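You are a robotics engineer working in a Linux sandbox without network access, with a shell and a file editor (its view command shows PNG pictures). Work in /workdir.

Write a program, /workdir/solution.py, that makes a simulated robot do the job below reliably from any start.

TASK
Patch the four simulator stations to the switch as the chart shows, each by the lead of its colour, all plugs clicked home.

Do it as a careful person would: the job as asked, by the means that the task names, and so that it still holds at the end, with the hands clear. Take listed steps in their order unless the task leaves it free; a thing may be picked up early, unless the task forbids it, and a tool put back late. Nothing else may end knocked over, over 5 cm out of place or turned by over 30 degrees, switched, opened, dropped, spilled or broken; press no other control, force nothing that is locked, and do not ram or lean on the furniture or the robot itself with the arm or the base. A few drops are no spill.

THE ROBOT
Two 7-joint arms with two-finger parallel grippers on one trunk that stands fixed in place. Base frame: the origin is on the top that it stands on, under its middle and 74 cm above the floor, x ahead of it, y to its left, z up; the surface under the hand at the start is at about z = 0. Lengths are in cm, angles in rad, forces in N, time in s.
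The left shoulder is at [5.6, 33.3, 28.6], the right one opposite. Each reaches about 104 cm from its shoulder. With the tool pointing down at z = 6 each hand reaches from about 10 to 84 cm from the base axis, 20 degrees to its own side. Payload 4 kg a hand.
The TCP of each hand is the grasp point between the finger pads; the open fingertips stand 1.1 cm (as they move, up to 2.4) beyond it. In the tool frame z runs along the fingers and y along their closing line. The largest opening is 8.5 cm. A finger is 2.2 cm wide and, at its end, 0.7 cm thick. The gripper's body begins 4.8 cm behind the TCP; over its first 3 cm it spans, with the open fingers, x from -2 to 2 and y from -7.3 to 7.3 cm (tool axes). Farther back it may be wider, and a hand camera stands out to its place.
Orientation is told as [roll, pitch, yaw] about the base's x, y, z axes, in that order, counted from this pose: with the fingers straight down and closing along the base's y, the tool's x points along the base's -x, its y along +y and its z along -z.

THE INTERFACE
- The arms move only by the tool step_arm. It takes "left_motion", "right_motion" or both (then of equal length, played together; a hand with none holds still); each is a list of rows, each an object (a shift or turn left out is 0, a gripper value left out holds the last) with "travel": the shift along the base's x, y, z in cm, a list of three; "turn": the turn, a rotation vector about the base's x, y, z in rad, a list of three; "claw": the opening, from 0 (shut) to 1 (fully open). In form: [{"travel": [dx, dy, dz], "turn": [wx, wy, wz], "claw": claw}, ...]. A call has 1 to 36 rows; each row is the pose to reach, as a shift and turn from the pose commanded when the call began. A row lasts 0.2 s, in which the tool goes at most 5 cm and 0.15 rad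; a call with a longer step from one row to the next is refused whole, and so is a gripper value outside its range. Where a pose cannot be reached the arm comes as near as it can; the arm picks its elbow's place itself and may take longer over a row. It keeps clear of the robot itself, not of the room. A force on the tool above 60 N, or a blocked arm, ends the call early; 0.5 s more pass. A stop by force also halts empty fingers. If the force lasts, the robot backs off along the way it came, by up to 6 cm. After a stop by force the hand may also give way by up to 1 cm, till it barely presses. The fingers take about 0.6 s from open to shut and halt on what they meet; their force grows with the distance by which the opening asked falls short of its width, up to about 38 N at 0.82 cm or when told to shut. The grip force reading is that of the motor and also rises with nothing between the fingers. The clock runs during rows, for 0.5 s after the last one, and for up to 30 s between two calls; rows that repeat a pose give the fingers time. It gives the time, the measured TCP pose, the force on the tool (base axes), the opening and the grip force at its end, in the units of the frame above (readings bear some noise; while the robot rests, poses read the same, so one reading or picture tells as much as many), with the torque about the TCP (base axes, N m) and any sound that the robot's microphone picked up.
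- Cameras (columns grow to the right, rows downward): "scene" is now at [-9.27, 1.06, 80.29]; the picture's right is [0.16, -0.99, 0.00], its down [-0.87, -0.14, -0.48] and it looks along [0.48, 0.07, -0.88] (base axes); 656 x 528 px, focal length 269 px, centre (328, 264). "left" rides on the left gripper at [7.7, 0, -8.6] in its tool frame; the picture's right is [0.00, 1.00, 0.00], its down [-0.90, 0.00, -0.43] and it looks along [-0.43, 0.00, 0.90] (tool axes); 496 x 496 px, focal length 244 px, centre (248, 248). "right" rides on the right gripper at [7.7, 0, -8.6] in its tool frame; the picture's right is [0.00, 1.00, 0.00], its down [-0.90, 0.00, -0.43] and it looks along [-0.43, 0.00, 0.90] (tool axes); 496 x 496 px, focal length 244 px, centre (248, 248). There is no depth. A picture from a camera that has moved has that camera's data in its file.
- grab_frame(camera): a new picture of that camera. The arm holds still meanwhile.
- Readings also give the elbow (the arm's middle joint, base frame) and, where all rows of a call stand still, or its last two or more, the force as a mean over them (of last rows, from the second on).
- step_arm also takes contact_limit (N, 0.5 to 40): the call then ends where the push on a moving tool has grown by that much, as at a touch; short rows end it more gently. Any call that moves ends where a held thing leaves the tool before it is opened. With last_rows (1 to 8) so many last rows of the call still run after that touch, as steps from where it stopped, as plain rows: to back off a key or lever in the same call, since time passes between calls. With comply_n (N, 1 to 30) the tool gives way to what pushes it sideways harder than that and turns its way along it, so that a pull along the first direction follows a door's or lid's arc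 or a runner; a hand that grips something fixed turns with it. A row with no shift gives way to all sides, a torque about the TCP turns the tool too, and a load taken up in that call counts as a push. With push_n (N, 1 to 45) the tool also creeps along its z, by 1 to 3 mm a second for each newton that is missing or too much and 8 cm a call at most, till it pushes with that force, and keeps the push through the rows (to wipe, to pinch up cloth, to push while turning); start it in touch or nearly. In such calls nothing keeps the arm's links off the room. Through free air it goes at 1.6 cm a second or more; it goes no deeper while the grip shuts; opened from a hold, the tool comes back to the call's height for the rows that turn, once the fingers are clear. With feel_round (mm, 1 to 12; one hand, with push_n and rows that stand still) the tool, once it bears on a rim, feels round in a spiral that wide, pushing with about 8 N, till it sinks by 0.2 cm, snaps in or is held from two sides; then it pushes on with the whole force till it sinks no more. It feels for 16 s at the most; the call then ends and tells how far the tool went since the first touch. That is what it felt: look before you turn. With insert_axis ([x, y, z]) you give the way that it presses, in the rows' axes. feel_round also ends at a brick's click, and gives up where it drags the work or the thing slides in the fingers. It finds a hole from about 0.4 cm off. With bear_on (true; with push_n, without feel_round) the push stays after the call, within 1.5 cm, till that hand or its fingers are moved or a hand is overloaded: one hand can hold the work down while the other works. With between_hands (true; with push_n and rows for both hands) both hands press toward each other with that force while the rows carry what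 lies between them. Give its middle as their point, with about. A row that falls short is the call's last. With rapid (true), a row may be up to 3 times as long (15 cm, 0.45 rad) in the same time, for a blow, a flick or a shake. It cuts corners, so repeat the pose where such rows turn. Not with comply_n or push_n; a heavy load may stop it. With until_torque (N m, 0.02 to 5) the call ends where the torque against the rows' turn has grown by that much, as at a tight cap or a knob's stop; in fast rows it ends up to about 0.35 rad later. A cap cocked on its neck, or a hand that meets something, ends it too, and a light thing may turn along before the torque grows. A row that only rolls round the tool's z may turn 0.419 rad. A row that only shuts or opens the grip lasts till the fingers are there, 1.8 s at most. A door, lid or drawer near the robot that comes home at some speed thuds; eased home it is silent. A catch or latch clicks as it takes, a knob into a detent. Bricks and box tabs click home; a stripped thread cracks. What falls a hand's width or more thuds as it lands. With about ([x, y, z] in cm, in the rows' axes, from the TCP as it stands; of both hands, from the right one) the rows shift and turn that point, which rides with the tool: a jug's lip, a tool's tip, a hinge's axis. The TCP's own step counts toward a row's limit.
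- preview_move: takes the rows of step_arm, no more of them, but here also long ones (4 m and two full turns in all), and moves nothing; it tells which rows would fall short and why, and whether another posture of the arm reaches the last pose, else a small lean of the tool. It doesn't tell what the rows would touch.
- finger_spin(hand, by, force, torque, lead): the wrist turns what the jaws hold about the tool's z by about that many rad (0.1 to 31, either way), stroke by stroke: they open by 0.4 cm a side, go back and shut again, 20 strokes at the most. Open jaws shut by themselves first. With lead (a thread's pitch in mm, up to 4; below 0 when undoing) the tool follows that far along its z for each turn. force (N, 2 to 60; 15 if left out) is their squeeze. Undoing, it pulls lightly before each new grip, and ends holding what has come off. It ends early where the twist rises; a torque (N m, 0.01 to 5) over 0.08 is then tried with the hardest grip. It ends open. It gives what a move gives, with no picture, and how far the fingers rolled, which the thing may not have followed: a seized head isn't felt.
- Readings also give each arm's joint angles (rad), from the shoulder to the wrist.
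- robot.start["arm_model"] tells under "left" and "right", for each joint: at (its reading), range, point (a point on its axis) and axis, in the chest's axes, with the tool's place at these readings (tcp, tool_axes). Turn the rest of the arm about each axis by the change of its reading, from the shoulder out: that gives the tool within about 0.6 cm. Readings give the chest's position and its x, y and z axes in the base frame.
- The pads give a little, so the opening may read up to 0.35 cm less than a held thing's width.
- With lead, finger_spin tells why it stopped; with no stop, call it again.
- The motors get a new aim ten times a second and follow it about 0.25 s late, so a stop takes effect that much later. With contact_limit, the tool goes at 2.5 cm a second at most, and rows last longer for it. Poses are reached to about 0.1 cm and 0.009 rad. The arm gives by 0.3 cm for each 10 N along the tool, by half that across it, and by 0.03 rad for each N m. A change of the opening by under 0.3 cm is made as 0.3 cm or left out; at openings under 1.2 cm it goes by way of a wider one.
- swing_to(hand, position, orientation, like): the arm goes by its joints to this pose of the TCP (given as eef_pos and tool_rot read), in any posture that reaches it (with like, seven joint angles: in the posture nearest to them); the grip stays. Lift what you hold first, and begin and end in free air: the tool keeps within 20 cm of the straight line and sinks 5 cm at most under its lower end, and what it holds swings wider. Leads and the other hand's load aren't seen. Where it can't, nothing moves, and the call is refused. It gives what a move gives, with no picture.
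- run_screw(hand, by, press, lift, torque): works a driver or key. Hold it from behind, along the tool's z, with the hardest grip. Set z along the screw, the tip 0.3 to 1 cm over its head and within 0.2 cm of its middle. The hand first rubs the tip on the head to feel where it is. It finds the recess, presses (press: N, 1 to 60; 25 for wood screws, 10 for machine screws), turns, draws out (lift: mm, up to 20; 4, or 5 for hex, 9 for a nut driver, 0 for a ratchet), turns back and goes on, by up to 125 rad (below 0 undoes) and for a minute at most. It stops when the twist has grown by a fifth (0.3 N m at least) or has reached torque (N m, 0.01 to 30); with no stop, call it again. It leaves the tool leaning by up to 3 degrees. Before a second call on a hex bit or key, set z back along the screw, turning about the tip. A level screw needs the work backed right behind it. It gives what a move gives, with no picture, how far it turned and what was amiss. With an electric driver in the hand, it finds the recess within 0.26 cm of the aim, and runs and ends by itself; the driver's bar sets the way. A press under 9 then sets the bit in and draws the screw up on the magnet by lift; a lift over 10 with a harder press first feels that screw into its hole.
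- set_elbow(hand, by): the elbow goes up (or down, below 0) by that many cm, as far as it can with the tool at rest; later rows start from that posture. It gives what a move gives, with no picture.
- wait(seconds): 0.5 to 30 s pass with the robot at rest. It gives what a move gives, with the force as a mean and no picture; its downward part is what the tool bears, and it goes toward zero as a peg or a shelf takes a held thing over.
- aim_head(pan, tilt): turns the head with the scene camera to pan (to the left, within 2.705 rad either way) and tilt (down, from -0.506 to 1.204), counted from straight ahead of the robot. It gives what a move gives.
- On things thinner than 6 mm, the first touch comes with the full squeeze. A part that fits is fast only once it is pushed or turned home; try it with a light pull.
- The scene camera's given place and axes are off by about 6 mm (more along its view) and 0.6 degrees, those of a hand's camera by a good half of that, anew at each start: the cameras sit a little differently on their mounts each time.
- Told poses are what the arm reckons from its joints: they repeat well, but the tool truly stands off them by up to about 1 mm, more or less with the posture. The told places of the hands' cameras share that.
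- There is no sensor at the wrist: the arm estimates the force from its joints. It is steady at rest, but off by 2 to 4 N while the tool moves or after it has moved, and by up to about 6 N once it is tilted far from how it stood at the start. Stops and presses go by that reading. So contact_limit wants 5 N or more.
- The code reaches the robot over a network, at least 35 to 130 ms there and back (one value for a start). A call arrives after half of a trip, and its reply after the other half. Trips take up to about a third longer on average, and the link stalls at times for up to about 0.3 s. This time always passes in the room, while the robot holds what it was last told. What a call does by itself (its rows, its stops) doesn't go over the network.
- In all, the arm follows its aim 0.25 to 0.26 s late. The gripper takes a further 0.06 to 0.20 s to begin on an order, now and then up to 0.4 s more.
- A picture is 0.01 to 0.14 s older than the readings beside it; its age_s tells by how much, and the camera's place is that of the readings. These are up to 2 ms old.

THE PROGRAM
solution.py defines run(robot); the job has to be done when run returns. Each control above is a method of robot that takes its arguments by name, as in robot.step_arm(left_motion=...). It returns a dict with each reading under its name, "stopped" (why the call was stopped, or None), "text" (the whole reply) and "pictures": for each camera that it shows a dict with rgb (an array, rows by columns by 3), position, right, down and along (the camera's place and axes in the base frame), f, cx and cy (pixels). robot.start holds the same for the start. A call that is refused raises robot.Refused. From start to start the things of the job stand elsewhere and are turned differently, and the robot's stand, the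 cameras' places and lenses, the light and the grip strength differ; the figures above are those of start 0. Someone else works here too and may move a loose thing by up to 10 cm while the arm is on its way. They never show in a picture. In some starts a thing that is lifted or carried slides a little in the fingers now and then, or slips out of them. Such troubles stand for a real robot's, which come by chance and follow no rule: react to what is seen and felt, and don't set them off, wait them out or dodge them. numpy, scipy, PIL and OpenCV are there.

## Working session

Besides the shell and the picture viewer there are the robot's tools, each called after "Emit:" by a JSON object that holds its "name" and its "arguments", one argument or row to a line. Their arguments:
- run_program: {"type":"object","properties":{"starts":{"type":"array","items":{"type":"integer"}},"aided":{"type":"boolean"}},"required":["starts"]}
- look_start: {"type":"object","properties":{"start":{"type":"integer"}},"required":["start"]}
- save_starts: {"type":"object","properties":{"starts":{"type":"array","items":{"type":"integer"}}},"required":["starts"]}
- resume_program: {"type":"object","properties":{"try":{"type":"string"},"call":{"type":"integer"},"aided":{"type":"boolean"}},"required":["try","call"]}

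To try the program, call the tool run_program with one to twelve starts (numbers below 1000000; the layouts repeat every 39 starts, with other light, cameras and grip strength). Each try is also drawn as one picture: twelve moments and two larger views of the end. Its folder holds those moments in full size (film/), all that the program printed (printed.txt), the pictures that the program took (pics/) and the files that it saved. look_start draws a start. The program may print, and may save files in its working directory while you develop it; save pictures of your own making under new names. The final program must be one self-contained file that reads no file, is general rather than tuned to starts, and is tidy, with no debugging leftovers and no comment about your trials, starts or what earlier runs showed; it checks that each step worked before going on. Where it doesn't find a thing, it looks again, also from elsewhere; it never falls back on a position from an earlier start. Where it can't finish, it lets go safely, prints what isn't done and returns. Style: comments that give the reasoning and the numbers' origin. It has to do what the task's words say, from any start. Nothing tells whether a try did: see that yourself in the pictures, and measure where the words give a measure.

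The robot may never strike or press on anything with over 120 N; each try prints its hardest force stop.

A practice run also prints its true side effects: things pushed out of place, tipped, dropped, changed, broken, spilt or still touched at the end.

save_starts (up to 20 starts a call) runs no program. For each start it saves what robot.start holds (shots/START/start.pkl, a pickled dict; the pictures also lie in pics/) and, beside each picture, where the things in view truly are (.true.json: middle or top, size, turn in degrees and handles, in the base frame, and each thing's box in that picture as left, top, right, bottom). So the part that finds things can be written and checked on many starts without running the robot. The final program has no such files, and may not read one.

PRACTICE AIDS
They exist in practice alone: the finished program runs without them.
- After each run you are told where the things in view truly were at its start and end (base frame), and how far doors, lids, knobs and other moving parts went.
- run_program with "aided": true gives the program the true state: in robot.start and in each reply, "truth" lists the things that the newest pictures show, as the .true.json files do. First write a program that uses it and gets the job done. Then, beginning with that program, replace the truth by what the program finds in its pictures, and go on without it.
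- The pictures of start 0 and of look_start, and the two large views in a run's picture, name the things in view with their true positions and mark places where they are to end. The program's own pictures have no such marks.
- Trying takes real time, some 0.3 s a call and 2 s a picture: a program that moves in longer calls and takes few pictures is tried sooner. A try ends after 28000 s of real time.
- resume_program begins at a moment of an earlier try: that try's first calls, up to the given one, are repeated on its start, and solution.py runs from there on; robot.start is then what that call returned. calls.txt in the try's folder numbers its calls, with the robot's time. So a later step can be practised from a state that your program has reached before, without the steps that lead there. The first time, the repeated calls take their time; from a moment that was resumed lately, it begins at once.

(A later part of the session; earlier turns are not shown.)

Emit:
{"name": "run_program", "arguments": {
  "starts": [2,5,7,10,19,25,26,29,33,38],
  "aided": true
}}

```text
start 2: the program ran to its end; ended at 300 s after 139 calls; force stops 0; side effects: net lead green b is still touched; picture: runs/041_start2/film.png
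truly, at the start (base frame, cm): red patch lead middle [25.7, 26.7, 0.3]; red network plug middle [26.2, 11.9, 0.7], turned -175.0 degrees; red network plug middle [28.5, 15.3, 0.7], turned 171.0 degrees; yellow patch lead middle [22.6, -10.7, 0.3]; yellow network plug middle [24.8, 3.0, 0.7], turned -32.0 degrees; yellow network plug middle [28.4, 0.8, 0.7], turned -32.0 degrees; green patch lead middle [23.5, 22.9, 1.6]; green network plug middle [13.9, 13.2, 0.7], turned -158.0 degrees; green network plug middle [18.7, 10.4, 0.7], turned 156.0 degrees; purple patch lead middle [16.5, -16.7, 0.3]; purple network plug middle [14.8, -3.2, 0.7], turned -1.0 degrees; purple network plug middle [19.0, -3.3, 0.7], turned -1.0 degrees; patch chart middle [56.2, 5.2, 13.3], turned -89.0 degrees
truly, at the end (base frame, cm): red patch lead middle [25.7, 26.8, 0.3]; red network plug middle [26.5, 12.2, 0.7], turned -175.0 degrees; red network plug middle [28.6, 15.0, 0.7], turned 173.0 degrees; yellow patch lead middle [22.6, -10.7, 0.3]; yellow network plug middle [24.8, 3.0, 0.7], turned -32.0 degrees; yellow network plug middle [28.4, 0.8, 0.7], turned -32.0 degrees; green patch lead middle [34.4, 5.4, 8.4]; green network plug middle [36.7, 11.0, 7.0], turned 90.0 degrees; green network plug middle [32.6, -7.4, 8.5], turned -91.0 degrees; purple patch lead middle [16.5, -16.7, 0.3]; purple network plug middle [14.8, -3.2, 0.7], turned -1.0 degrees; purple network plug middle [19.0, -3.3, 0.7], turned -1.0 degrees; patch chart middle [56.2, 5.2, 13.3], turned -89.0 degrees; orange cloth middle [29.7, -40.3, 1.9], its own corners [[22.6, -34.1, 2.8], [27.4, -40.0, 0.1], [25.6, -46.3, 0.1], [36.6, -33.2, 0.1]], 27% lying open
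 300.5 #140 v39 END filled [4] setbacks 2

start 5: the program ran to its end; ended at 294 s after 136 calls; force stops 0; side effects: net lead red a is still touched; picture: runs/041_start5/film.png
truly, at the start (base frame, cm): red patch lead middle [30.5, 29.8, 0.3]; red network plug middle [24.7, 17.4, 0.7], turned 164.0 degrees; red network plug middle [28.8, 16.2, 0.7], turned 164.0 degrees; yellow patch lead middle [21.1, -5.8, 0.6]; yellow network plug middle [25.7, 5.9, 0.7], turned -16.0 degrees; yellow network plug middle [29.7, 4.7, 0.7], turned -16.0 degrees; green patch lead middle [22.6, 32.6, 0.3]; green network plug middle [15.8, 20.7, 0.7], turned 159.0 degrees; green network plug middle [19.7, 19.2, 0.7], turned 159.0 degrees; purple patch lead middle [25.9, -14.9, 0.3]; purple network plug middle [23.6, -1.4, 0.7], turned 1.0 degrees; purple network plug middle [27.8, -1.4, 0.7], turned 1.0 degrees; patch chart middle [56.3, 8.1, 13.3], turned -92.0 degrees
truly, at the end (base frame, cm): red patch lead middle [35.2, 15.5, 8.3]; red network plug middle [36.6, 3.6, 7.6], turned 89.0 degrees; red network plug middle [36.7, 17.7, 6.9], turned 90.0 degrees; yellow patch lead middle [21.1, -5.8, 0.6]; yellow network plug middle [25.7, 5.9, 0.7], turned -16.0 degrees; yellow network plug middle [29.7, 4.7, 0.7], turned -16.0 degrees; green patch lead middle [22.5, 32.6, 0.3]; green network plug middle [15.8, 20.7, 0.7], turned 159.0 degrees; green network plug middle [18.6, 19.7, 0.7], turned 151.0 degrees; purple patch lead middle [25.9, -14.9, 0.3]; purple network plug middle [23.6, -1.4, 0.7], turned 1.0 degrees; purple network plug middle [27.8, -1.4, 0.7], turned 1.0 degrees; patch chart middle [56.3, 8.1, 13.3], turned -92.0 degrees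; small spray bottle middle [31.6, -57.0, 5.0], turned -90.0 degrees; lens brush middle [24.9, -57.0, 4.8], turned -90.0 degrees; swab tube middle [38.3, -57.0, 4.0], turned -90.0 degrees
 293.7 #137 v36 END filled [2] setbacks 2

start 7: the program ran to its end; ended at 291 s after 132 calls; force stops 0; side effects: none; picture: runs/041_start7/film.png
truly, at the start (base frame, cm): red patch lead middle [28.2, 30.4, 0.3]; red network plug middle [24.8, 17.2, 0.7], turned 174.0 degrees; red network plug middle [28.9, 16.8, 0.7], turned 174.0 degrees; yellow patch lead middle [30.0, -17.6, 0.5]; yellow network plug middle [25.5, -4.6, 0.7], turned 10.0 degrees; yellow network plug middle [29.6, -3.9, 0.7], turned 13.0 degrees; green patch lead middle [16.8, 34.4, 0.2]; green network plug middle [16.4, 20.7, 0.7], turned -173.0 degrees; green network plug middle [20.6, 21.2, 0.7], turned -173.0 degrees; purple patch lead middle [27.5, -11.0, 0.3]; purple network plug middle [20.0, 0.5, 0.7], turned 22.0 degrees; purple network plug middle [23.8, 2.2, 0.7], turned 25.0 degrees; patch chart middle [57.1, 7.7, 13.3], turned -92.0 degrees
truly, at the end (base frame, cm): red patch lead middle [37.3, 25.6, 5.0]; red network plug middle [23.7, 17.7, 0.7], turned 107.0 degrees; red network plug middle [36.7, 17.8, 6.8], turned 91.0 degrees; yellow patch lead middle [30.0, -17.6, 0.5]; yellow network plug middle [25.5, -4.6, 0.7], turned 10.0 degrees; yellow network plug middle [29.6, -3.9, 0.7], turned 13.0 degrees; green patch lead middle [16.8, 34.4, 0.2]; green network plug middle [16.4, 20.7, 0.7], turned -173.0 degrees; green network plug middle [20.6, 21.2, 0.7], turned -173.0 degrees; purple patch lead middle [27.5, -11.0, 0.3]; purple network plug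 middle [20.0, 0.5, 0.7], turned 22.0 degrees; purple network plug middle [23.8, 2.2, 0.7], turned 25.0 degrees; small spray bottle middle [31.6, -57.0, 5.0], turned -90.0 degrees; lens brush middle [24.9, -57.0, 4.8], turned -90.0 degrees; swab tube middle [38.3, -57.0, 4.0], turned -90.0 degrees; teal caddy middle [28.3, -72.5, 1.4], turned -90.0 degrees
 290.7 #133 v38 END filled [2] setbacks 2

start 10: the program ran to its end; ended at 292 s after 137 calls; force stops 0; side effects: net lead red is still touched; picture: runs/041_start10/film.png
truly, at the start (base frame, cm): red patch lead middle [27.5, 21.6, 0.3]; red network plug middle [24.4, 8.3, 0.7], turned 176.0 degrees; red network plug middle [28.6, 8.0, 0.7], turned 176.0 degrees; yellow patch lead middle [28.5, -13.7, 0.3]; yellow network plug middle [24.4, -0.9, 0.7], turned 14.0 degrees; yellow network plug middle [28.5, 0.1, 0.7], turned 14.0 degrees; green patch lead middle [16.0, 21.7, 0.3]; green network plug middle [13.7, 8.2, 0.7], turned 179.0 degrees; green network plug middle [17.9, 8.2, 0.7], turned 179.0 degrees; purple patch lead middle [18.7, -19.8, 0.3]; purple network plug middle [14.9, -6.6, 0.7], turned 7.0 degrees; purple network plug middle [19.1, -6.1, 0.7], turned 7.0 degrees; patch chart middle [55.3, 8.4, 13.3], turned -89.0 degrees; orange cloth middle [29.7, -40.3, 1.9], its own corners [[22.6, -34.1, 2.8], [27.4, -40.0, 0.1], [25.6, -46.3, 0.1], [36.6, -33.2, 0.1]], 27% lying open
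truly, at the end (base frame, cm): red patch lead middle [29.9, 21.9, 4.0]; red network plug middle [22.7, 8.5, 0.7], turned -29.0 degrees; yellow patch lead middle [28.5, -13.7, 0.3]; yellow network plug middle [24.4, -0.9, 0.7], turned 14.0 degrees; yellow network plug middle [28.5, 0.1, 0.7], turned 14.0 degrees; green patch lead middle [16.0, 21.7, 0.3]; green network plug middle [13.7, 8.2, 0.7], turned 179.0 degrees; green network plug middle [17.9, 8.2, 0.7], turned 179.0 degrees; purple patch lead middle [18.7, -19.8, 0.3]; purple network plug middle [14.9, -6.6, 0.7], turned 7.0 degrees; purple network plug middle [19.1, -6.1, 0.7], turned 7.0 degrees; small spray bottle middle [31.6, -57.0, 5.0], turned -90.0 degrees; lens brush middle [24.9, -57.0, 4.8], turned -90.0 degrees; swab tube middle [38.3, -57.0, 4.0], turned -90.0 degrees; teal caddy middle [28.3, -72.5, 1.4], turned -90.0 degrees; patch chart middle [55.3, 8.4, 13.3], turned -89.0 degrees
 292.2 #138 v37 END filled [2] setbacks 0

start 19: the program ran to its end; ended at 291 s after 135 calls; force stops 0; side effects: none; picture: runs/041_start19/film.png
truly, at the start (base frame, cm): red patch lead middle [35.1, 29.4, 0.3]; red network plug middle [30.0, 16.8, 0.7], turned 167.0 degrees; red network plug middle [34.1, 15.7, 0.7], turned 167.0 degrees; yellow patch lead middle [28.8, -15.1, 0.4]; yellow network plug middle [30.2, -0.5, 0.7], turned -8.0 degrees; yellow network plug middle [33.9, -3.7, 0.7], turned -6.0 degrees; green patch lead middle [29.5, 24.8, 0.4]; green network plug middle [20.6, 15.1, 0.7], turned 150.0 degrees; green network plug middle [23.5, 12.0, 0.7], turned 146.0 degrees; purple patch lead middle [29.1, -16.1, 0.5]; purple network plug middle [21.2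, -4.4, 0.7], turned 25.0 degrees; purple network plug middle [25.3, -3.4, 0.7], turned 31.0 degrees; patch chart middle [60.1, 10.7, 13.3], turned -87.0 degrees
truly, at the end (base frame, cm): red patch lead middle [40.7, 18.5, 6.3]; red network plug middle [41.7, 3.8, 6.8], turned 90.0 degrees; red network plug middle [41.7, 17.9, 6.8], turned 91.0 degrees; yellow patch lead middle [28.8, -15.1, 0.4]; yellow network plug middle [30.2, -0.5, 0.7], turned -8.0 degrees; yellow network plug middle [33.9, -3.7, 0.7], turned -6.0 degrees; green patch lead middle [31.4, 19.5, 0.4]; green network plug middle [18.5, 13.8, 0.7], turned 127.0 degrees; green network plug middle [21.5, 10.7, 0.7], turned 116.0 degrees; purple patch lead middle [29.1, -16.1, 0.5]; purple network plug middle [21.2, -4.4, 0.7], turned 25.0 degrees; purple network plug middle [25.3, -3.4, 0.7], turned 31.0 degrees; orange cloth middle [34.7, -40.3, 1.9], its own corners [[27.6, -34.1, 2.8], [32.5, -40.0, 0.1], [30.6, -46.3, 0.1], [41.6, -33.2, 0.1]], 27% lying open; small spray bottle middle [36.6, -57.0, 5.0], turned -90.0 degrees; swab tube middle [43.3, -57.0, 4.0], turned -90.0 degrees; lens brush middle [29.9, -57.0, 4.8], turned -90.0 degrees
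 291.3 #136 v36 END filled [2, 5] setbacks 0

start 25: the program ran to its end; ended at 293 s after 146 calls; force stops 0; side effects: none; picture: runs/041_start25/film.png
truly, at the start (base frame, cm): red patch lead middle [33.7, 22.9, 0.3]; red network plug middle [29.3, 10.0, 0.7], turned 170.0 degrees; red network plug middle [33.4, 9.2, 0.7], turned 170.0 degrees; yellow patch lead middle [32.3, -10.6, 0.3]; yellow network plug middle [30.3, 2.9, 0.7], turned 0.0 degrees; yellow network plug middle [34.5, 2.8, 0.7], turned -1.0 degrees; green patch lead middle [22.8, 29.8, 0.3]; green network plug middle [24.6, 16.3, 0.7], turned -164.0 degrees; green network plug middle [28.6, 17.5, 0.7], turned -164.0 degrees; purple patch lead middle [24.3, -4.3, 0.3]; purple network plug middle [17.0, 7.3, 0.7], turned 24.0 degrees; purple network plug middle [20.9, 9.0, 0.7], turned 24.0 degrees; patch chart middle [59.8, 8.9, 13.3], turned -90.0 degrees; orange cloth middle [34.7, -40.3, 1.9], its own corners [[27.6, -34.1, 2.8], [32.4, -40.0, 0.1], [30.6, -46.3, 0.1], [41.6, -33.2, 0.1]], 27% lying open
truly, at the end (base frame, cm): red patch lead middle [40.6, 18.4, 6.4]; red network plug middle [41.7, 3.8, 6.8], turned 90.0 degrees; red network plug middle [41.7, 17.8, 6.8], turned 90.0 degrees; yellow patch lead middle [32.3, -10.6, 0.3]; yellow network plug middle [30.3, 2.9, 0.7], turned 0.0 degrees; yellow network plug middle [34.5, 2.8, 0.7], turned -1.0 degrees; green patch lead middle [22.8, 29.8, 0.3]; green network plug middle [24.6, 16.3, 0.7], turned -164.0 degrees; green network plug middle [28.6, 17.5, 0.7], turned -164.0 degrees; purple patch lead middle [24.3, -4.3, 0.3]; purple network plug middle [17.0, 7.3, 0.7], turned 24.0 degrees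; purple network plug middle [20.9, 9.0, 0.7], turned 24.0 degrees; lens brush middle [29.9, -57.0, 4.8], turned -90.0 degrees; small spray bottle middle [36.6, -57.0, 5.0], turned -90.0 degrees; air duster can middle [23.3, -57.0, 5.0], turned -90.0 degrees; teal caddy middle [33.3, -72.5, 1.4], turned -90.0 degrees
 292.7 #147 v38 END filled [2, 5] setbacks 0

start 26: the program ran to its end; ended at 293 s after 135 calls; force stops 0; side effects: none; picture: runs/041_start26/film.png
truly, at the start (base frame, cm): red patch lead middle [31.8, 33.8, 0.3]; red network plug middle [31.2, 20.1, 0.7], turned -174.0 degrees; red network plug middle [35.3, 20.6, 0.7], turned -174.0 degrees; yellow patch lead middle [26.8, -1.0, 0.3]; yellow network plug middle [30.9, 12.0, 0.7], turned -26.0 degrees; yellow network plug middle [34.7, 10.2, 0.7], turned -26.0 degrees; green patch lead middle [23.0, 27.9, 0.3]; green network plug middle [20.3, 14.5, 0.7], turned 177.0 degrees; green network plug middle [24.5, 14.3, 0.7], turned 177.0 degrees; purple patch lead middle [18.6, -12.0, 0.4]; purple network plug middle [18.5, 1.6, 0.7], turned -8.0 degrees; purple network plug middle [22.6, 1.1, 0.7], turned -9.0 degrees; patch chart middle [60.0, 15.1, 13.3], turned -88.0 degrees
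truly, at the end (base frame, cm): red patch lead middle [44.2, 19.4, 9.3]; red network plug middle [29.8, 18.7, 1.3], turned 103.0 degrees; red network plug middle [41.7, 8.8, 6.8], turned 90.0 degrees; yellow patch lead middle [26.8, -1.0, 0.3]; yellow network plug middle [30.9, 12.0, 0.7], turned -26.0 degrees; yellow network plug middle [34.7, 10.2, 0.7], turned -26.0 degrees; green patch lead middle [23.0, 27.9, 0.3]; green network plug middle [20.3, 14.5, 0.7], turned 177.0 degrees; green network plug middle [24.5, 14.3, 0.7], turned 177.0 degrees; purple patch lead middle [18.6, -12.0, 0.4]; purple network plug middle [18.5, 1.6, 0.7], turned -8.0 degrees; purple network plug middle [22.6, 1.1, 0.7], turned -9.0 degrees; patch chart middle [60.0, 15.1, 13.3], turned -88.0 degrees
 292.8 #136 v36 END filled [5] setbacks 1

start 29: the program ran to its end; ended at 293 s after 139 calls; force stops 0; side effects: none; picture: runs/041_start29/film.png
truly, at the start (base frame, cm): red patch lead middle [28.0, 29.2, 0.3]; red network plug middle [30.9, 15.9, 0.7], turned -159.0 degrees; red network plug middle [34.8, 17.4, 0.7], turned -159.0 degrees; yellow patch lead middle [35.5, -13.5, 0.3]; yellow network plug middle [30.3, -0.9, 0.7], turned 14.0 degrees; yellow network plug middle [34.4, 0.1, 0.7], turned 14.0 degrees; green patch lead middle [17.9, 26.8, 0.3]; green network plug middle [18.5, 13.1, 0.7], turned -169.0 degrees; green network plug middle [22.6, 14.0, 0.7], turned -169.0 degrees; purple patch lead middle [17.7, -10.2, 0.3]; purple network plug middle [17.6, 3.5, 0.7], turned -8.0 degrees; purple network plug middle [21.7, 2.9, 0.7], turned -8.0 degrees; patch chart middle [62.1, 8.3, 13.3], turned -91.0 degrees; orange cloth middle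 [34.7, -35.3, 1.9], its own corners [[27.6, -29.1, 2.8], [32.4, -35.0, 0.1], [30.6, -41.3, 0.1], [41.6, -28.2, 0.1]], 27% lying open
truly, at the end (base frame, cm): red patch lead middle [38.4, 17.6, 6.6]; red network plug middle [26.4, 7.6, 0.7], turned 136.0 degrees; red network plug middle [41.7, 8.8, 6.8], turned 91.0 degrees; yellow patch lead middle [35.5, -13.5, 0.3]; yellow network plug middle [30.3, -0.9, 0.7], turned 14.0 degrees; yellow network plug middle [34.4, 0.1, 0.7], turned 14.0 degrees; green patch lead middle [17.9, 26.8, 0.3]; green network plug middle [18.5, 13.1, 0.7], turned -169.0 degrees; green network plug middle [22.6, 14.0, 0.7], turned -169.0 degrees; purple patch lead middle [17.7, -10.2, 0.3]; purple network plug middle [17.6, 3.5, 0.7], turned -8.0 degrees; purple network plug middle [21.7, 2.9, 0.7], turned -8.0 degrees; teal caddy middle [33.4, -67.5, 1.4], turned -90.0 degrees; lens brush middle [29.9, -52.0, 4.8], turned -90.0 degrees; air duster can middle [23.3, -52.0, 5.0], turned -90.0 degrees; small spray bottle middle [36.6, -52.0, 5.0], turned -90.0 degrees
 292.8 #140 v36 END filled [5] setbacks 1

start 33: the program ran to its end; ended at 292 s after 133 calls; force stops 0; side effects: none; picture: runs/041_start33/film.png
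truly, at the start (base frame, cm): red patch lead middle [26.9, 29.6, 0.3]; red network plug middle [25.4, 16.0, 0.7], turned -177.0 degrees; red network plug middle [29.6, 16.2, 0.7], turned -177.0 degrees; yellow patch lead middle [26.3, -15.0, 0.4]; yellow network plug middle [25.8, -1.4, 0.7], turned -8.0 degrees; yellow network plug middle [29.9, -1.7, 0.7], turned -6.0 degrees; green patch lead middle [19.8, 33.1, 0.3]; green network plug middle [17.0, 19.7, 0.7], turned 177.0 degrees; green network plug middle [21.2, 19.5, 0.7], turned 177.0 degrees; purple patch lead middle [23.9, -13.0, 0.4]; purple network plug middle [18.2, -0.8, 0.7], turned 8.0 degrees; purple network plug middle [22.1, 0.7, 0.7], turned 17.0 degrees; patch chart middle [55.7, 7.4, 13.3], turned -92.0 degrees
truly, at the end (base frame, cm): red patch lead middle [37.0, 25.5, 4.9]; red network plug middle [24.5, 16.8, 0.9], turned 50.0 degrees; red network plug middle [36.7, 17.8, 6.8], turned 91.0 degrees; yellow patch lead middle [26.3, -15.0, 0.4]; yellow network plug middle [25.8, -1.4, 0.7], turned -8.0 degrees; yellow network plug middle [29.9, -1.7, 0.7], turned -6.0 degrees; green patch lead middle [19.8, 33.1, 0.3]; green network plug middle [17.0, 19.7, 0.7], turned 177.0 degrees; green network plug middle [21.2, 19.5, 0.7], turned 177.0 degrees; purple patch lead middle [23.9, -13.0, 0.4]; purple network plug middle [18.2, -0.8, 0.7], turned 8.0 degrees; purple network plug middle [22.1, 0.7, 0.7], turned 17.0 degrees; small spray bottle middle [31.6, -57.0, 5.0], turned -90.0 degrees; lens brush middle [24.9, -57.0, 4.8], turned -90.0 degrees; swab tube middle [38.3, -57.0, 4.0], turned -90.0 degrees; teal caddy middle [28.4, -72.5, 1.4], turned -90.0 degrees
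 292.4 #134 v36 END filled [2] setbacks 1

start 38: the program ran to its end; ended at 293 s after 143 calls; force stops 0; side effects: net lead yellow b is still touched; picture: runs/041_start38/film.png
truly, at the start (base frame, cm): red patch lead middle [28.0, 23.7, 0.3]; red network plug middle [26.2, 10.2, 0.7], turned -179.0 degrees; red network plug middle [30.4, 10.3, 0.7], turned -179.0 degrees; yellow patch lead middle [30.1, -15.7, 0.3]; yellow network plug middle [24.0, -3.9, 0.7], turned 26.0 degrees; yellow network plug middle [27.7, -2.0, 0.7], turned 26.0 degrees; green patch lead middle [21.4, 13.6, 0.3]; green network plug middle [25.6, 3.8, 0.7], turned 177.0 degrees; green network plug middle [29.8, 3.5, 0.7], turned 177.0 degrees; purple patch lead middle [11.6, -16.7, 0.3]; purple network plug middle [14.3, -3.3, 0.7], turned -20.0 degrees; purple network plug middle [18.3, -4.7, 0.7], turned -20.0 degrees; patch chart middle [55.4, 4.3, 13.3], turned -91.0 degrees
truly, at the end (base frame, cm): red patch lead middle [35.1, 16.2, 7.6]; red network plug middle [36.7, 3.8, 6.8], turned 89.0 degrees; red network plug middle [36.7, 17.8, 6.8], turned 90.0 degrees; yellow patch lead middle [34.4, -11.6, 7.1]; yellow network plug middle [23.2, -4.4, 0.8], turned 46.0 degrees; yellow network plug middle [32.6, -1.8, 8.5], turned 87.0 degrees; green patch lead middle [21.3, 13.6, 0.3]; green network plug middle [25.6, 3.7, 0.7], turned 180.0 degrees; green network plug middle [29.8, 3.5, 0.7], turned 178.0 degrees; purple patch lead middle [11.6, -16.7, 0.3]; purple network plug middle [14.3, -3.3, 0.7], turned -20.0 degrees; purple network plug middle [18.3, -4.7, 0.7], turned -20.0 degrees; patch chart middle [55.4, 4.3, 13.3], turned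 -91.0 degrees; small spray bottle middle [31.6, -57.0, 5.0], turned -90.0 degrees; lens brush middle [24.9, -57.0, 4.8], turned -90.0 degrees; swab tube middle [38.3, -57.0, 4.0], turned -90.0 degrees
 293.1 #144 v39 END filled [2, 5] setbacks 0
```

```bash
cd /workdir; for f in runs/041*/log.txt; do echo $f; grep -E "off_seat|finds_port|SWEPT|DONE|CRASH|SETBACK in (push|finds|check|sweep|off)|NOSNAP|'contact_limit': 8|feel_round.*snap" $f | sed -E 's/the force on the tool changed.*got//; s/^ *([0-9]+)\.[0-9] #[0-9]+ v[0-9]+ +/\1 /; s/ \([0-9.]+s\)//' | cut -c1-110 | tr '\n' '|'; echo; done
```

```text
runs/041_start10/log.txt
114 off_seat [-0.32 -0.06  0.88] F[1.  2.6 1.8]|117 step_arm {'contact_limit': 8} stopped in row 6 (right hand):  [] ['F[0.9 2.5 1. ] at[33.86 17.76  8.65] w1|117 off_seat [-0.33 -0.07  0.92] F[0.9 2.5 1. ]|119 finds_port False|122 sweep_port SWEPT [0.02 0.02 1.46] F[1.2 1.1 1.1]|126 off_seat [0.03 0.01 0.53] F[0.8 2.4 3.9]|126 finds_port True|133 push_home DONE red 2|
runs/041_start19/log.txt
121 off_seat [-0.26  0.05  0.94] F[ 0.7 -3.1  4.5]|125 step_arm {'contact_limit': 8} stopped in row 7 (right hand):  [] ['F[-1.5 -3.9  4.5] at[38.91 18.01  8.75]|125 off_seat [-0.25  0.05  0.94] F[-1.5 -3.9  4.5]|126 finds_port False|129 step_arm {'contact_limit': 8} stopped in row 3 (right hand):  [] ['F[ 0.9 -2.5  3.5] at[39.49 17.86  9.49]|129 sweep_port SWEPT [0.22 0.03 1.26] F[ 0.9 -2.5  3.5]|133 off_seat [0.1  0.04 0.61] F[ 0.2 -1.8  6.1]|133 finds_port True|140 push_home DONE red 2|244 off_seat [-0.04 -0.03  0.55] F[ 4.  -4.9  7.2]|244 finds_port True|248 push_home DONE red 5|
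runs/041_start2/log.txt
142 SETBACK in check_hold : the green plug has slipped  mis 0.65/0.65|227 off_seat [-0.07  0.06  0.71] F[-0.5 -2.6  2.3]|227 finds_port True|239 push_home DONE green 4|
runs/041_start25/log.txt
111 off_seat [-0.4  -0.07  0.92] F[ 2.7  0.2 -0.7]|113 step_arm {'contact_limit': 8} stopped in row 5 (right hand):  [] ['F[ 2.1 -0.6 -1.6] at[38.82 17.7   8.83]|115 step_arm {'contact_limit': 8} stopped in row 6 (right hand):  [] ['F[ 2.6 -0.2 -1.4] at[38.79 17.7   8.82]|115 off_seat [-0.41 -0.07  0.91] F[ 2.6 -0.2 -1.4]|116 finds_port False|120 sweep_port SWEPT [0.02 0.04 1.48] F[ 2.1  0.8 -1.1]|126 off_seat [0.01 0.01 0.53] F[ 2.  -0.4 -0.8]|126 finds_port True|135 push_home DONE red 2|228 off_seat [-0.33 -0.43  0.88] F[ 1.6 -0.9 -0.7]|232 step_arm {'contact_limit': 8} stopped in row 6 (left hand):  [] ['F[ 1.9 -1.4 -1.8] at[41.37  1.1   9.6 ] |232 off_seat [-0.33 -0.39  0.88] F[ 1.9 -1.4 -1.8]|233 finds_port False|237 sweep_port SWEPT [-0.   -0.05  1.47] F[ 2.5  0.1 -2.9]|242 off_seat [-0.16 -0.1   0.55] F[ 1.2 -1.   0.9]|242 finds_port True|247 push_home DONE red 5|
runs/041_start26/log.txt
118 off_seat [-0.17 -0.06  0.97] F[ 2.1 -0.6  3.3]|121 step_arm {'contact_limit': 8} stopped in row 6 (right hand):  [] ['F[-0.4 -0.9  3.9] at[38.99  8.86  9.2 ]|121 off_seat [-0.17 -0.07  1.  ] F[-0.4 -0.9  3.9]|122 finds_port False|126 sweep_port SWEPT [0.07 0.01 1.54] F[1.4 0.9 0.7]|129 off_seat [ 0.12 -0.09  0.63] F[ 1.  -0.1  1.9]|129 finds_port True|136 push_home DONE red 5|214 off_seat [-0.92 -0.06  1.12] F[1.4 3.  8. ]|216 step_arm {'contact_limit': 8} stopped in row 6 (right hand):  [] ['F[0.3 1.2 1.9] at[38.6 22.6  9.5] w1.40|218 step_arm {'contact_limit': 8} stopped in row 6 (right hand):  [] ['F[0.7 1.4 2.2] at[38.57 22.61  9.48] w1|218 off_seat [-0.95 -0.05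  1.07] F[0.7 1.4 2.2]|219 finds_port False|223 sweep_port SWEPT [-0.06  0.09  1.37] F[-0.4  0.6  0.8]|240 off_seat [-0.57  0.09  1.28] F[-1.5 -0.9 10.4]|241 finds_port False|241 SETBACK in push_home : the red plug has missed its port  mis 0.13/0.02|
runs/041_start29/log.txt
121 off_seat [-0.33 -0.31  0.87] F[1.  0.1 2.5]|124 step_arm {'contact_limit': 8} stopped in row 5 (right hand):  [] ['F[ 0.9 -0.8  2.9] at[38.82  8.63  8.95]|124 off_seat [-0.3  -0.29  0.93] F[ 0.9 -0.8  2.9]|125 finds_port False|129 sweep_port SWEPT [-0.06  0.01  1.52] F[ 0.5 -0.2  1.5]|136 off_seat [ 0.08 -0.28  0.57] F[0.4 0.5 0.9]|136 finds_port True|145 push_home DONE red 5|266 step_arm {'contact_limit': 8} stopped in row 5 (left hand):  [] ['F[ 0.2 -1.  -0.3] at[26.95  8.65  3.09] |
runs/041_start33/log.txt
130 off_seat [-0.24 -0.13  0.81] F[1.7 2.1 1.3]|130 finds_port True|142 push_home DONE red 2|243 off_seat [-0.28 -0.5   1.1 ] F[-0.1  1.1  0.8]|247 step_arm {'contact_limit': 8} stopped in row 6 (left hand):  [] ['F[ 0.7 -0.8 -5.1] at[36.56  1.55  9.5 ] |247 off_seat [-0.26 -0.22  0.78] F[ 0.7 -0.8 -5.1]|248 finds_port False|251 step_arm {'contact_limit': 8} stopped in row 3 (left hand):  [] ['F[1.1 1.7 1.6] at[36.53  2.   10.49] w1.|251 sweep_port SWEPT [-0.29  0.03  1.47] F[1.1 1.7 1.6]|266 off_seat [-0.18  0.23  1.06] F[1.  0.8 0.6]|269 step_arm {'contact_limit': 8} stopped in row 5 (left hand):  [] ['F[-1.2  3.6  0.8] at[36.69  2.16  9.92] |269 off_seat [-0.16  0.19  1.07] F[-1.2  3.6  0.8]|270 finds_port False|270 SETBACK in push_home : the red plug has missed its port  mis 0.15/0.07|
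runs/041_start38/log.txt
110 off_seat [-0.47 -0.06  0.87] F[1.1 1.1 8.2]|112 step_arm {'contact_limit': 8} stopped in row 5 (right hand):  [] ['F[-2.6 -2.3  1.6] at[33.5  17.65  8.96]|114 step_arm {'contact_limit': 8} stopped in row 6 (right hand):  [] ['F[-2.5 -2.7  2. ] at[33.47 17.66  8.95]|114 off_seat [-0.47 -0.04  0.93] F[-2.5 -2.7  2. ]|116 finds_port False|119 sweep_port SWEPT [ 0.01 -0.02  1.5 ] F[-2.7 -3.  -1.9]|129 off_seat [-0.02  0.09  0.65] F[-0.5 -4.1  0. ]|129 finds_port True|139 push_home DONE red 2|237 off_seat [-0.06  0.04  0.61] F[ 3.3 -2.   3. ]|237 finds_port True|242 push_home DONE red 5|
runs/041_start5/log.txt
108 off_seat [-0.27 -0.11  0.68] F[-3.8 -1.5 -2.8]|108 finds_port True|121 push_home DONE red 2|
runs/041_start7/log.txt
147 off_seat [-0.16  0.06  0.94] F[ 0.9 -0.9  2.5]|150 step_arm {'contact_limit': 8} stopped in row 6 (right hand):  [] ['F[-1.5 -2.2  2.9] at[33.94 17.95  8.7 ]|150 off_seat [-0.15  0.04  0.95] F[-1.5 -2.2  2.9]|151 finds_port False|155 sweep_port SWEPT [-0.05  0.04  1.46] F[ 1.7  0.2 -1.3]|162 off_seat [ 0.15 -0.02  0.62] F[3.1 1.4 1. ]|162 finds_port True|170 push_home DONE red 2|
```

```bash
cd /workdir; ls; wc -l src/*.py; cat tools/build.sh; cat tools/dev_log.py
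```

```text
__pycache__
lib.py
old
pics
rough.pkl
runs
shots
solution.py
src
start0
tools
v
   121 src/a_head.py
   224 src/b_plan.py
   278 src/c_route.py
   233 src/d_arm.py
   105 src/e_rail.py
   107 src/f_chart.py
   227 src/g_plug.py
   189 src/h_bench.py
   601 src/i_job.py
  2085 total
#!/bin/bash
# build.sh [extra dev file appended]
cd /workdir; cat src/[a-z]_*.py > lib.py; cp lib.py solution.py
if [ -n "$1" ]; then cat "$1" >> solution.py; fi
python -m py_compile solution.py

# ---- development logging
import sys, pickle, time, traceback, functools, builtins
_run = run; CAP = 2300
def run(robot):
    np.set_printoptions(precision=2, suppress=True, linewidth=220)
    LOG, TXT, JL, ST = [], [], [], dict(clock=0, truth=None, n=0)
    def say(*a): TXT.append('%6.1f #%d v%d ' % (ST['clock'], ST['n'], len(LOG)) + ' '.join(str(x) for x in a))
    G = globals(); STUCK = []; POS = []
    G['print'] = lambda *a: (say('PRINT', *a) if not hasattr(a[0], 'told') else None)
    def call2(r):
        a = ST['P'].arm; return dict(a.play([{'travel': [0, 0, 0]}]), stopped=r['stopped'], text='')
    class Spy:
        Refused = robot.Refused; start = robot.start
        def __getattr__(self, name):
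            def call(**k):
                ST['n'] += 1
                if ST['clock'] > CAP: raise TimeoutError('cap')
                try: r = getattr(robot, name)(**k)
                except robot.Refused as e:
                    say('REFUSAL', name, k.get('hand'), str(e)[:60], 'from', JL and JL[-1][2].get(k.get('hand')), 'like', np.array(k.get('like', 0)).round(3).tolist()); raise
                ST['clock'] = r.get('clock', ST['clock'])
                if r.get('truth') and r.get('pictures'): ST['truth'] = r['truth']
                heard = [l for l in r['text'].split('\n') if 'heard' in l or 'first touch' in l]
                if r.get('stopped') or heard:
                    sides = [s for s in ('left', 'right') if s + '_motion' in k]
                    say('   ', name, {a: b for a, b in k.items() if 'motion' not in a and a not in ('position','orientation','like')}, r.get('stopped'), heard, ['F%s at%s w%.2f' % (np.array(r[s + '_force']), np.array(r[s + '_eef_pos']), r[s + '_gripper_width']) for s in sides])
                    if 'feel_round' in k and ST.get('P') and ST['P'].held is not None:
                        P = ST['P']; P.arm.read(r); say('    SEAT est', np.linalg.solve(P.arm.rail, P.arm.tool @ P.held)[:3, 3] - [0, PORT_OFFSETS[ST['port']], SEATED_HEIGHT])
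                ST['text'] = r['text']; POS.append({s: np.array(r.get(s + '_eef_pos', 0)) for s in ('left', 'right')}); JL.append((ST['n'], name, {s: r.get(s + '_joint angles') for s in ('left', 'right')}))
                if name == 'preview_move' and 'short' in r['text']: say('PREVIEW', r['text'][:260])
                return r
            return call
    def truths(colour):
        return [(np.array(t['centre']), round(t['yaw']), t['tilt'], t['foot_top_z'][1]) for t in ST['truth'] or [] if t['name'] == colour + ' network plug']
    def near(c, p): return sorted(truths(c), key=lambda t: np.linalg.norm(t[0] - p))[:1]
    def ps(P): return '%s nose%s roll%.0f' % (P[:3, 3], P[:3, 0], np.degrees(np.arctan2(P[2, 1], P[2, 2])))
    def hs(H): 
        G = np.linalg.inv(H); return 'tip%s lean%.1f' % (G[:3, 3] + FINGER_REACH * G[:3, 2], np.degrees(np.arctan2(-G[2, 2], G[0, 2])))
    def wrap(owner, name, show, before=None):
        if not isinstance(owner, dict) and not hasattr(owner, name): return
        f = getattr(owner, name) if not isinstance(owner, dict) else owner[name]
        def g(*a, **k):
            t = time.process_time()
            if before: before(*a)
            try: r = f(*a, **k)
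            except Setback as e:
                if not hasattr(e, 'told'): say('SETBACK in', name, ':', e, [l for l in ST['text'].split('\n') if 'short' in l] if 'short' in str(e) else '', mis()); e.told = 1; 'no free way' in str(e) and STUCK.append(ST['travel'])
                raise
            m = show(r, *a) if show else None
            if m: say(name, m, '(%.1fs)' % (time.process_time() - t))
            return r
        if isinstance(owner, dict): owner[name] = g
        else: setattr(owner, name, g)
    wrap(Arm, 'picture', lambda v, arm: LOG.append((arm.side, dict(rgb=v.rgb, told=v.told, camera=v.camera, focal=v.focal, centre=v.centre, tool=v.tool, opening=v.opening, truth=[t for t in ST['truth'] or [] if 'plug' in t['name']], note=None))))
    wrap(G, 'fit_plug', lambda r, *a: ST.update(fit=r))
    def mis(): return 'mis %.2f/%.2f' % ST['fit'][1:] if ST.get('fit') else 'nofit'
    def cs(C):
        if not C: return 'none'
        r = C.route
        return '%s plug%s port %s lean %.0f roll %.2f cost %.1f %s way%s' % (C.arm.side, C.plug[:2, 3].round(), r.port, np.degrees(r.lean), r.frame[2, 1], C.cost, ps(r.goal) if r.port is None else r.goal[:2, 2].round(), r.way)
    wrap(Patcher, '__init__', lambda r, s, *a: ST.update(P=s))
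    wrap(Patcher, 'survey', lambda r, s, arm: '%s %s' % (arm.side, arm.rail[:2, 3]))
    wrap(Patcher, 'study_chart', lambda r, *a: str(r))
    wrap(Patcher, 'look_for', lambda r, s, c, *a: '%s %s %s T%s' % (c, s.arm.side, [ps(p) for p in r[0]], [t for t in truths(c) if not 6.5 < t[0][2] < 6.95]))
    wrap(Patcher, 'way_to_port', lambda r, *a: cs(r) if len(a) == 3 else None); wrap(Patcher, 'way_to_spot', lambda r, *a: cs(r))
    wrap(Patcher, 'look_again', lambda r, s, c, *a: LOG[-1][1].update(note=('near', c, r)) or ps(r) + ' ' + mis())
    wrap(Patcher, 'grip', lambda r, s, c, *a: 'w %.2f %s' % (s.arm.opening, hs(s.held)))
    wrap(Patcher, 'onward_route', lambda r, *a: 'port %d seat%s run %s way%s' % (r.port, r.goal[:2, 2].round(), r.run_in, r.way))
    wrap(Patcher, 'check_hold', lambda r, s, c, *a: LOG[-1][1].update(note=('held', c, s.arm.tool @ s.held)) or '%s %s at %s T%s' % (hs(s.held), mis(), placed(s.arm.tool @ s.held, [.65, 0, 0]), near(c, s.arm.tool[:3, 3])))
    wrap(Patcher, 'push_home', lambda r, s, c, R: 'DONE %s %d' % (c, R.port), lambda s, c, R: ST.update(port=R.port))
    wrap(Arm, 'press_down', lambda r, a, n: 'snap' if a.latches > n else 'NOSNAP F%s' % a.force)
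    wrap(Patcher, 'arrange', lambda r, s, *a: str(r) + str(s.last_seen))
    wrap(Arm, 'is_held_sideways', lambda r, a: '%s %.2f' % (r, np.linalg.norm(POS[-2][a.side] - POS[-3][a.side]))); wrap(Patcher, 'push_from_behind', lambda r, *a: 'done'); wrap(G, 'lying_on', lambda r, *a: str(dict(r)))
    wrap(Patcher, 'cord_holds', lambda r, *a: '%d' % len(r)); wrap(RoutePlanner, 'pull', lambda r, s, h, l, y: r and '%s lean %.0f to %s' % (ps(h), np.degrees(l), r[1][-1][:3, 3])); wrap(Patcher, 'pull_cord', lambda r, s, c, *a: 'pulled T%s' % truths(c)); wrap(G, 'cord_line', lambda r, v, c, *a: '%s n %d %s' % (c, len(r), r[::4].round(1).tolist()))
    wrap(Patcher, 'travel', None, lambda s, arm, q, goal=None: ST.update(travel=dict(side=arm.side, a=arm.joints, b=q, goal=goal, rail=s.rail, chart=s.chart, filled=dict(s.filled), other=s.other(arm).joints)))
    wrap(Patcher, 'inspect', lambda r, s: 'filled %s latches %d' % (sorted(s.filled), sum(a.latches for a in s.arms)))
    wrap(G, 'unfilled_share', lambda r, v, c, p: '%s %s %s' % (c, p[:2, 3], r and round(r, 2)) if sys._getframe(2).f_code.co_name == 'inspect' or sys._getframe(3).f_code.co_name == 'inspect' and sys._getframe(2).f_code.co_name != 'showing' else None)
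    wrap(Patcher, 'in_port', lambda r, s, c, p, v: '%s %d %s T%s' % (c, p, r and ('%s %.2f/%.2f' % (np.linalg.solve(s.arm.rail, r.pose)[:3, 3] - [0, PORT_OFFSETS[p], SEATED_HEIGHT], r.misfit, r.unfilled)), near(c, port_points(s.rail)[p])) if p in s.filled or (r and r.unfilled < .3) else None)
    wrap(Patcher, 'look_across', lambda r, s, arm, p, a: 'none' if not r else None)
    wrap(Patcher, 'withdraw', lambda r, s, arm, *a: 'to %s' % arm.tool[:3, 3])
    wrap(Patcher, 'lay_down', lambda r, *a: 'laid')
    for name in G.get('EXTRA_WRAPS', []): wrap(Patcher, name, lambda r, *a: 'ok ' + str(r)[:150])
    wrap(Patcher, 'back_away', None); wrap(Patcher, 'sweep_port', lambda r, s, R: 'SWEPT %s F%s' % ((s.arm.tool @ s.held - R.goal)[:3, 3], s.arm.force)); wrap(Patcher, 'finds_port', lambda r, *a: str(r)); wrap(Patcher, 'off_seat', lambda r, s, *a: '%s F%s' % (r, s.arm.force))
    for name in ('advance', 'let_go', 'plug_in'): wrap(Patcher, name, None)
    try: _run(Spy())
    except TimeoutError: say('CAP')
    except Exception: say('CRASH', traceback.format_exc()); builtins.print(TXT[-1][-150:])
    finally:
        P = ST.get('P')
        say('END filled', sorted(P.filled) if P else None, 'setbacks', sum('SETBACK' in l for l in TXT)); builtins.print(TXT[-1])
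        pickle.dump(STUCK, open('stuck.pkl', 'wb'))
        pickle.dump(JL, open('joints.pkl', 'wb'))
        open('log.txt', 'w').write('\n'.join(TXT) + '\n')
        pickle.dump(LOG, open('views.pkl', 'wb'))
```

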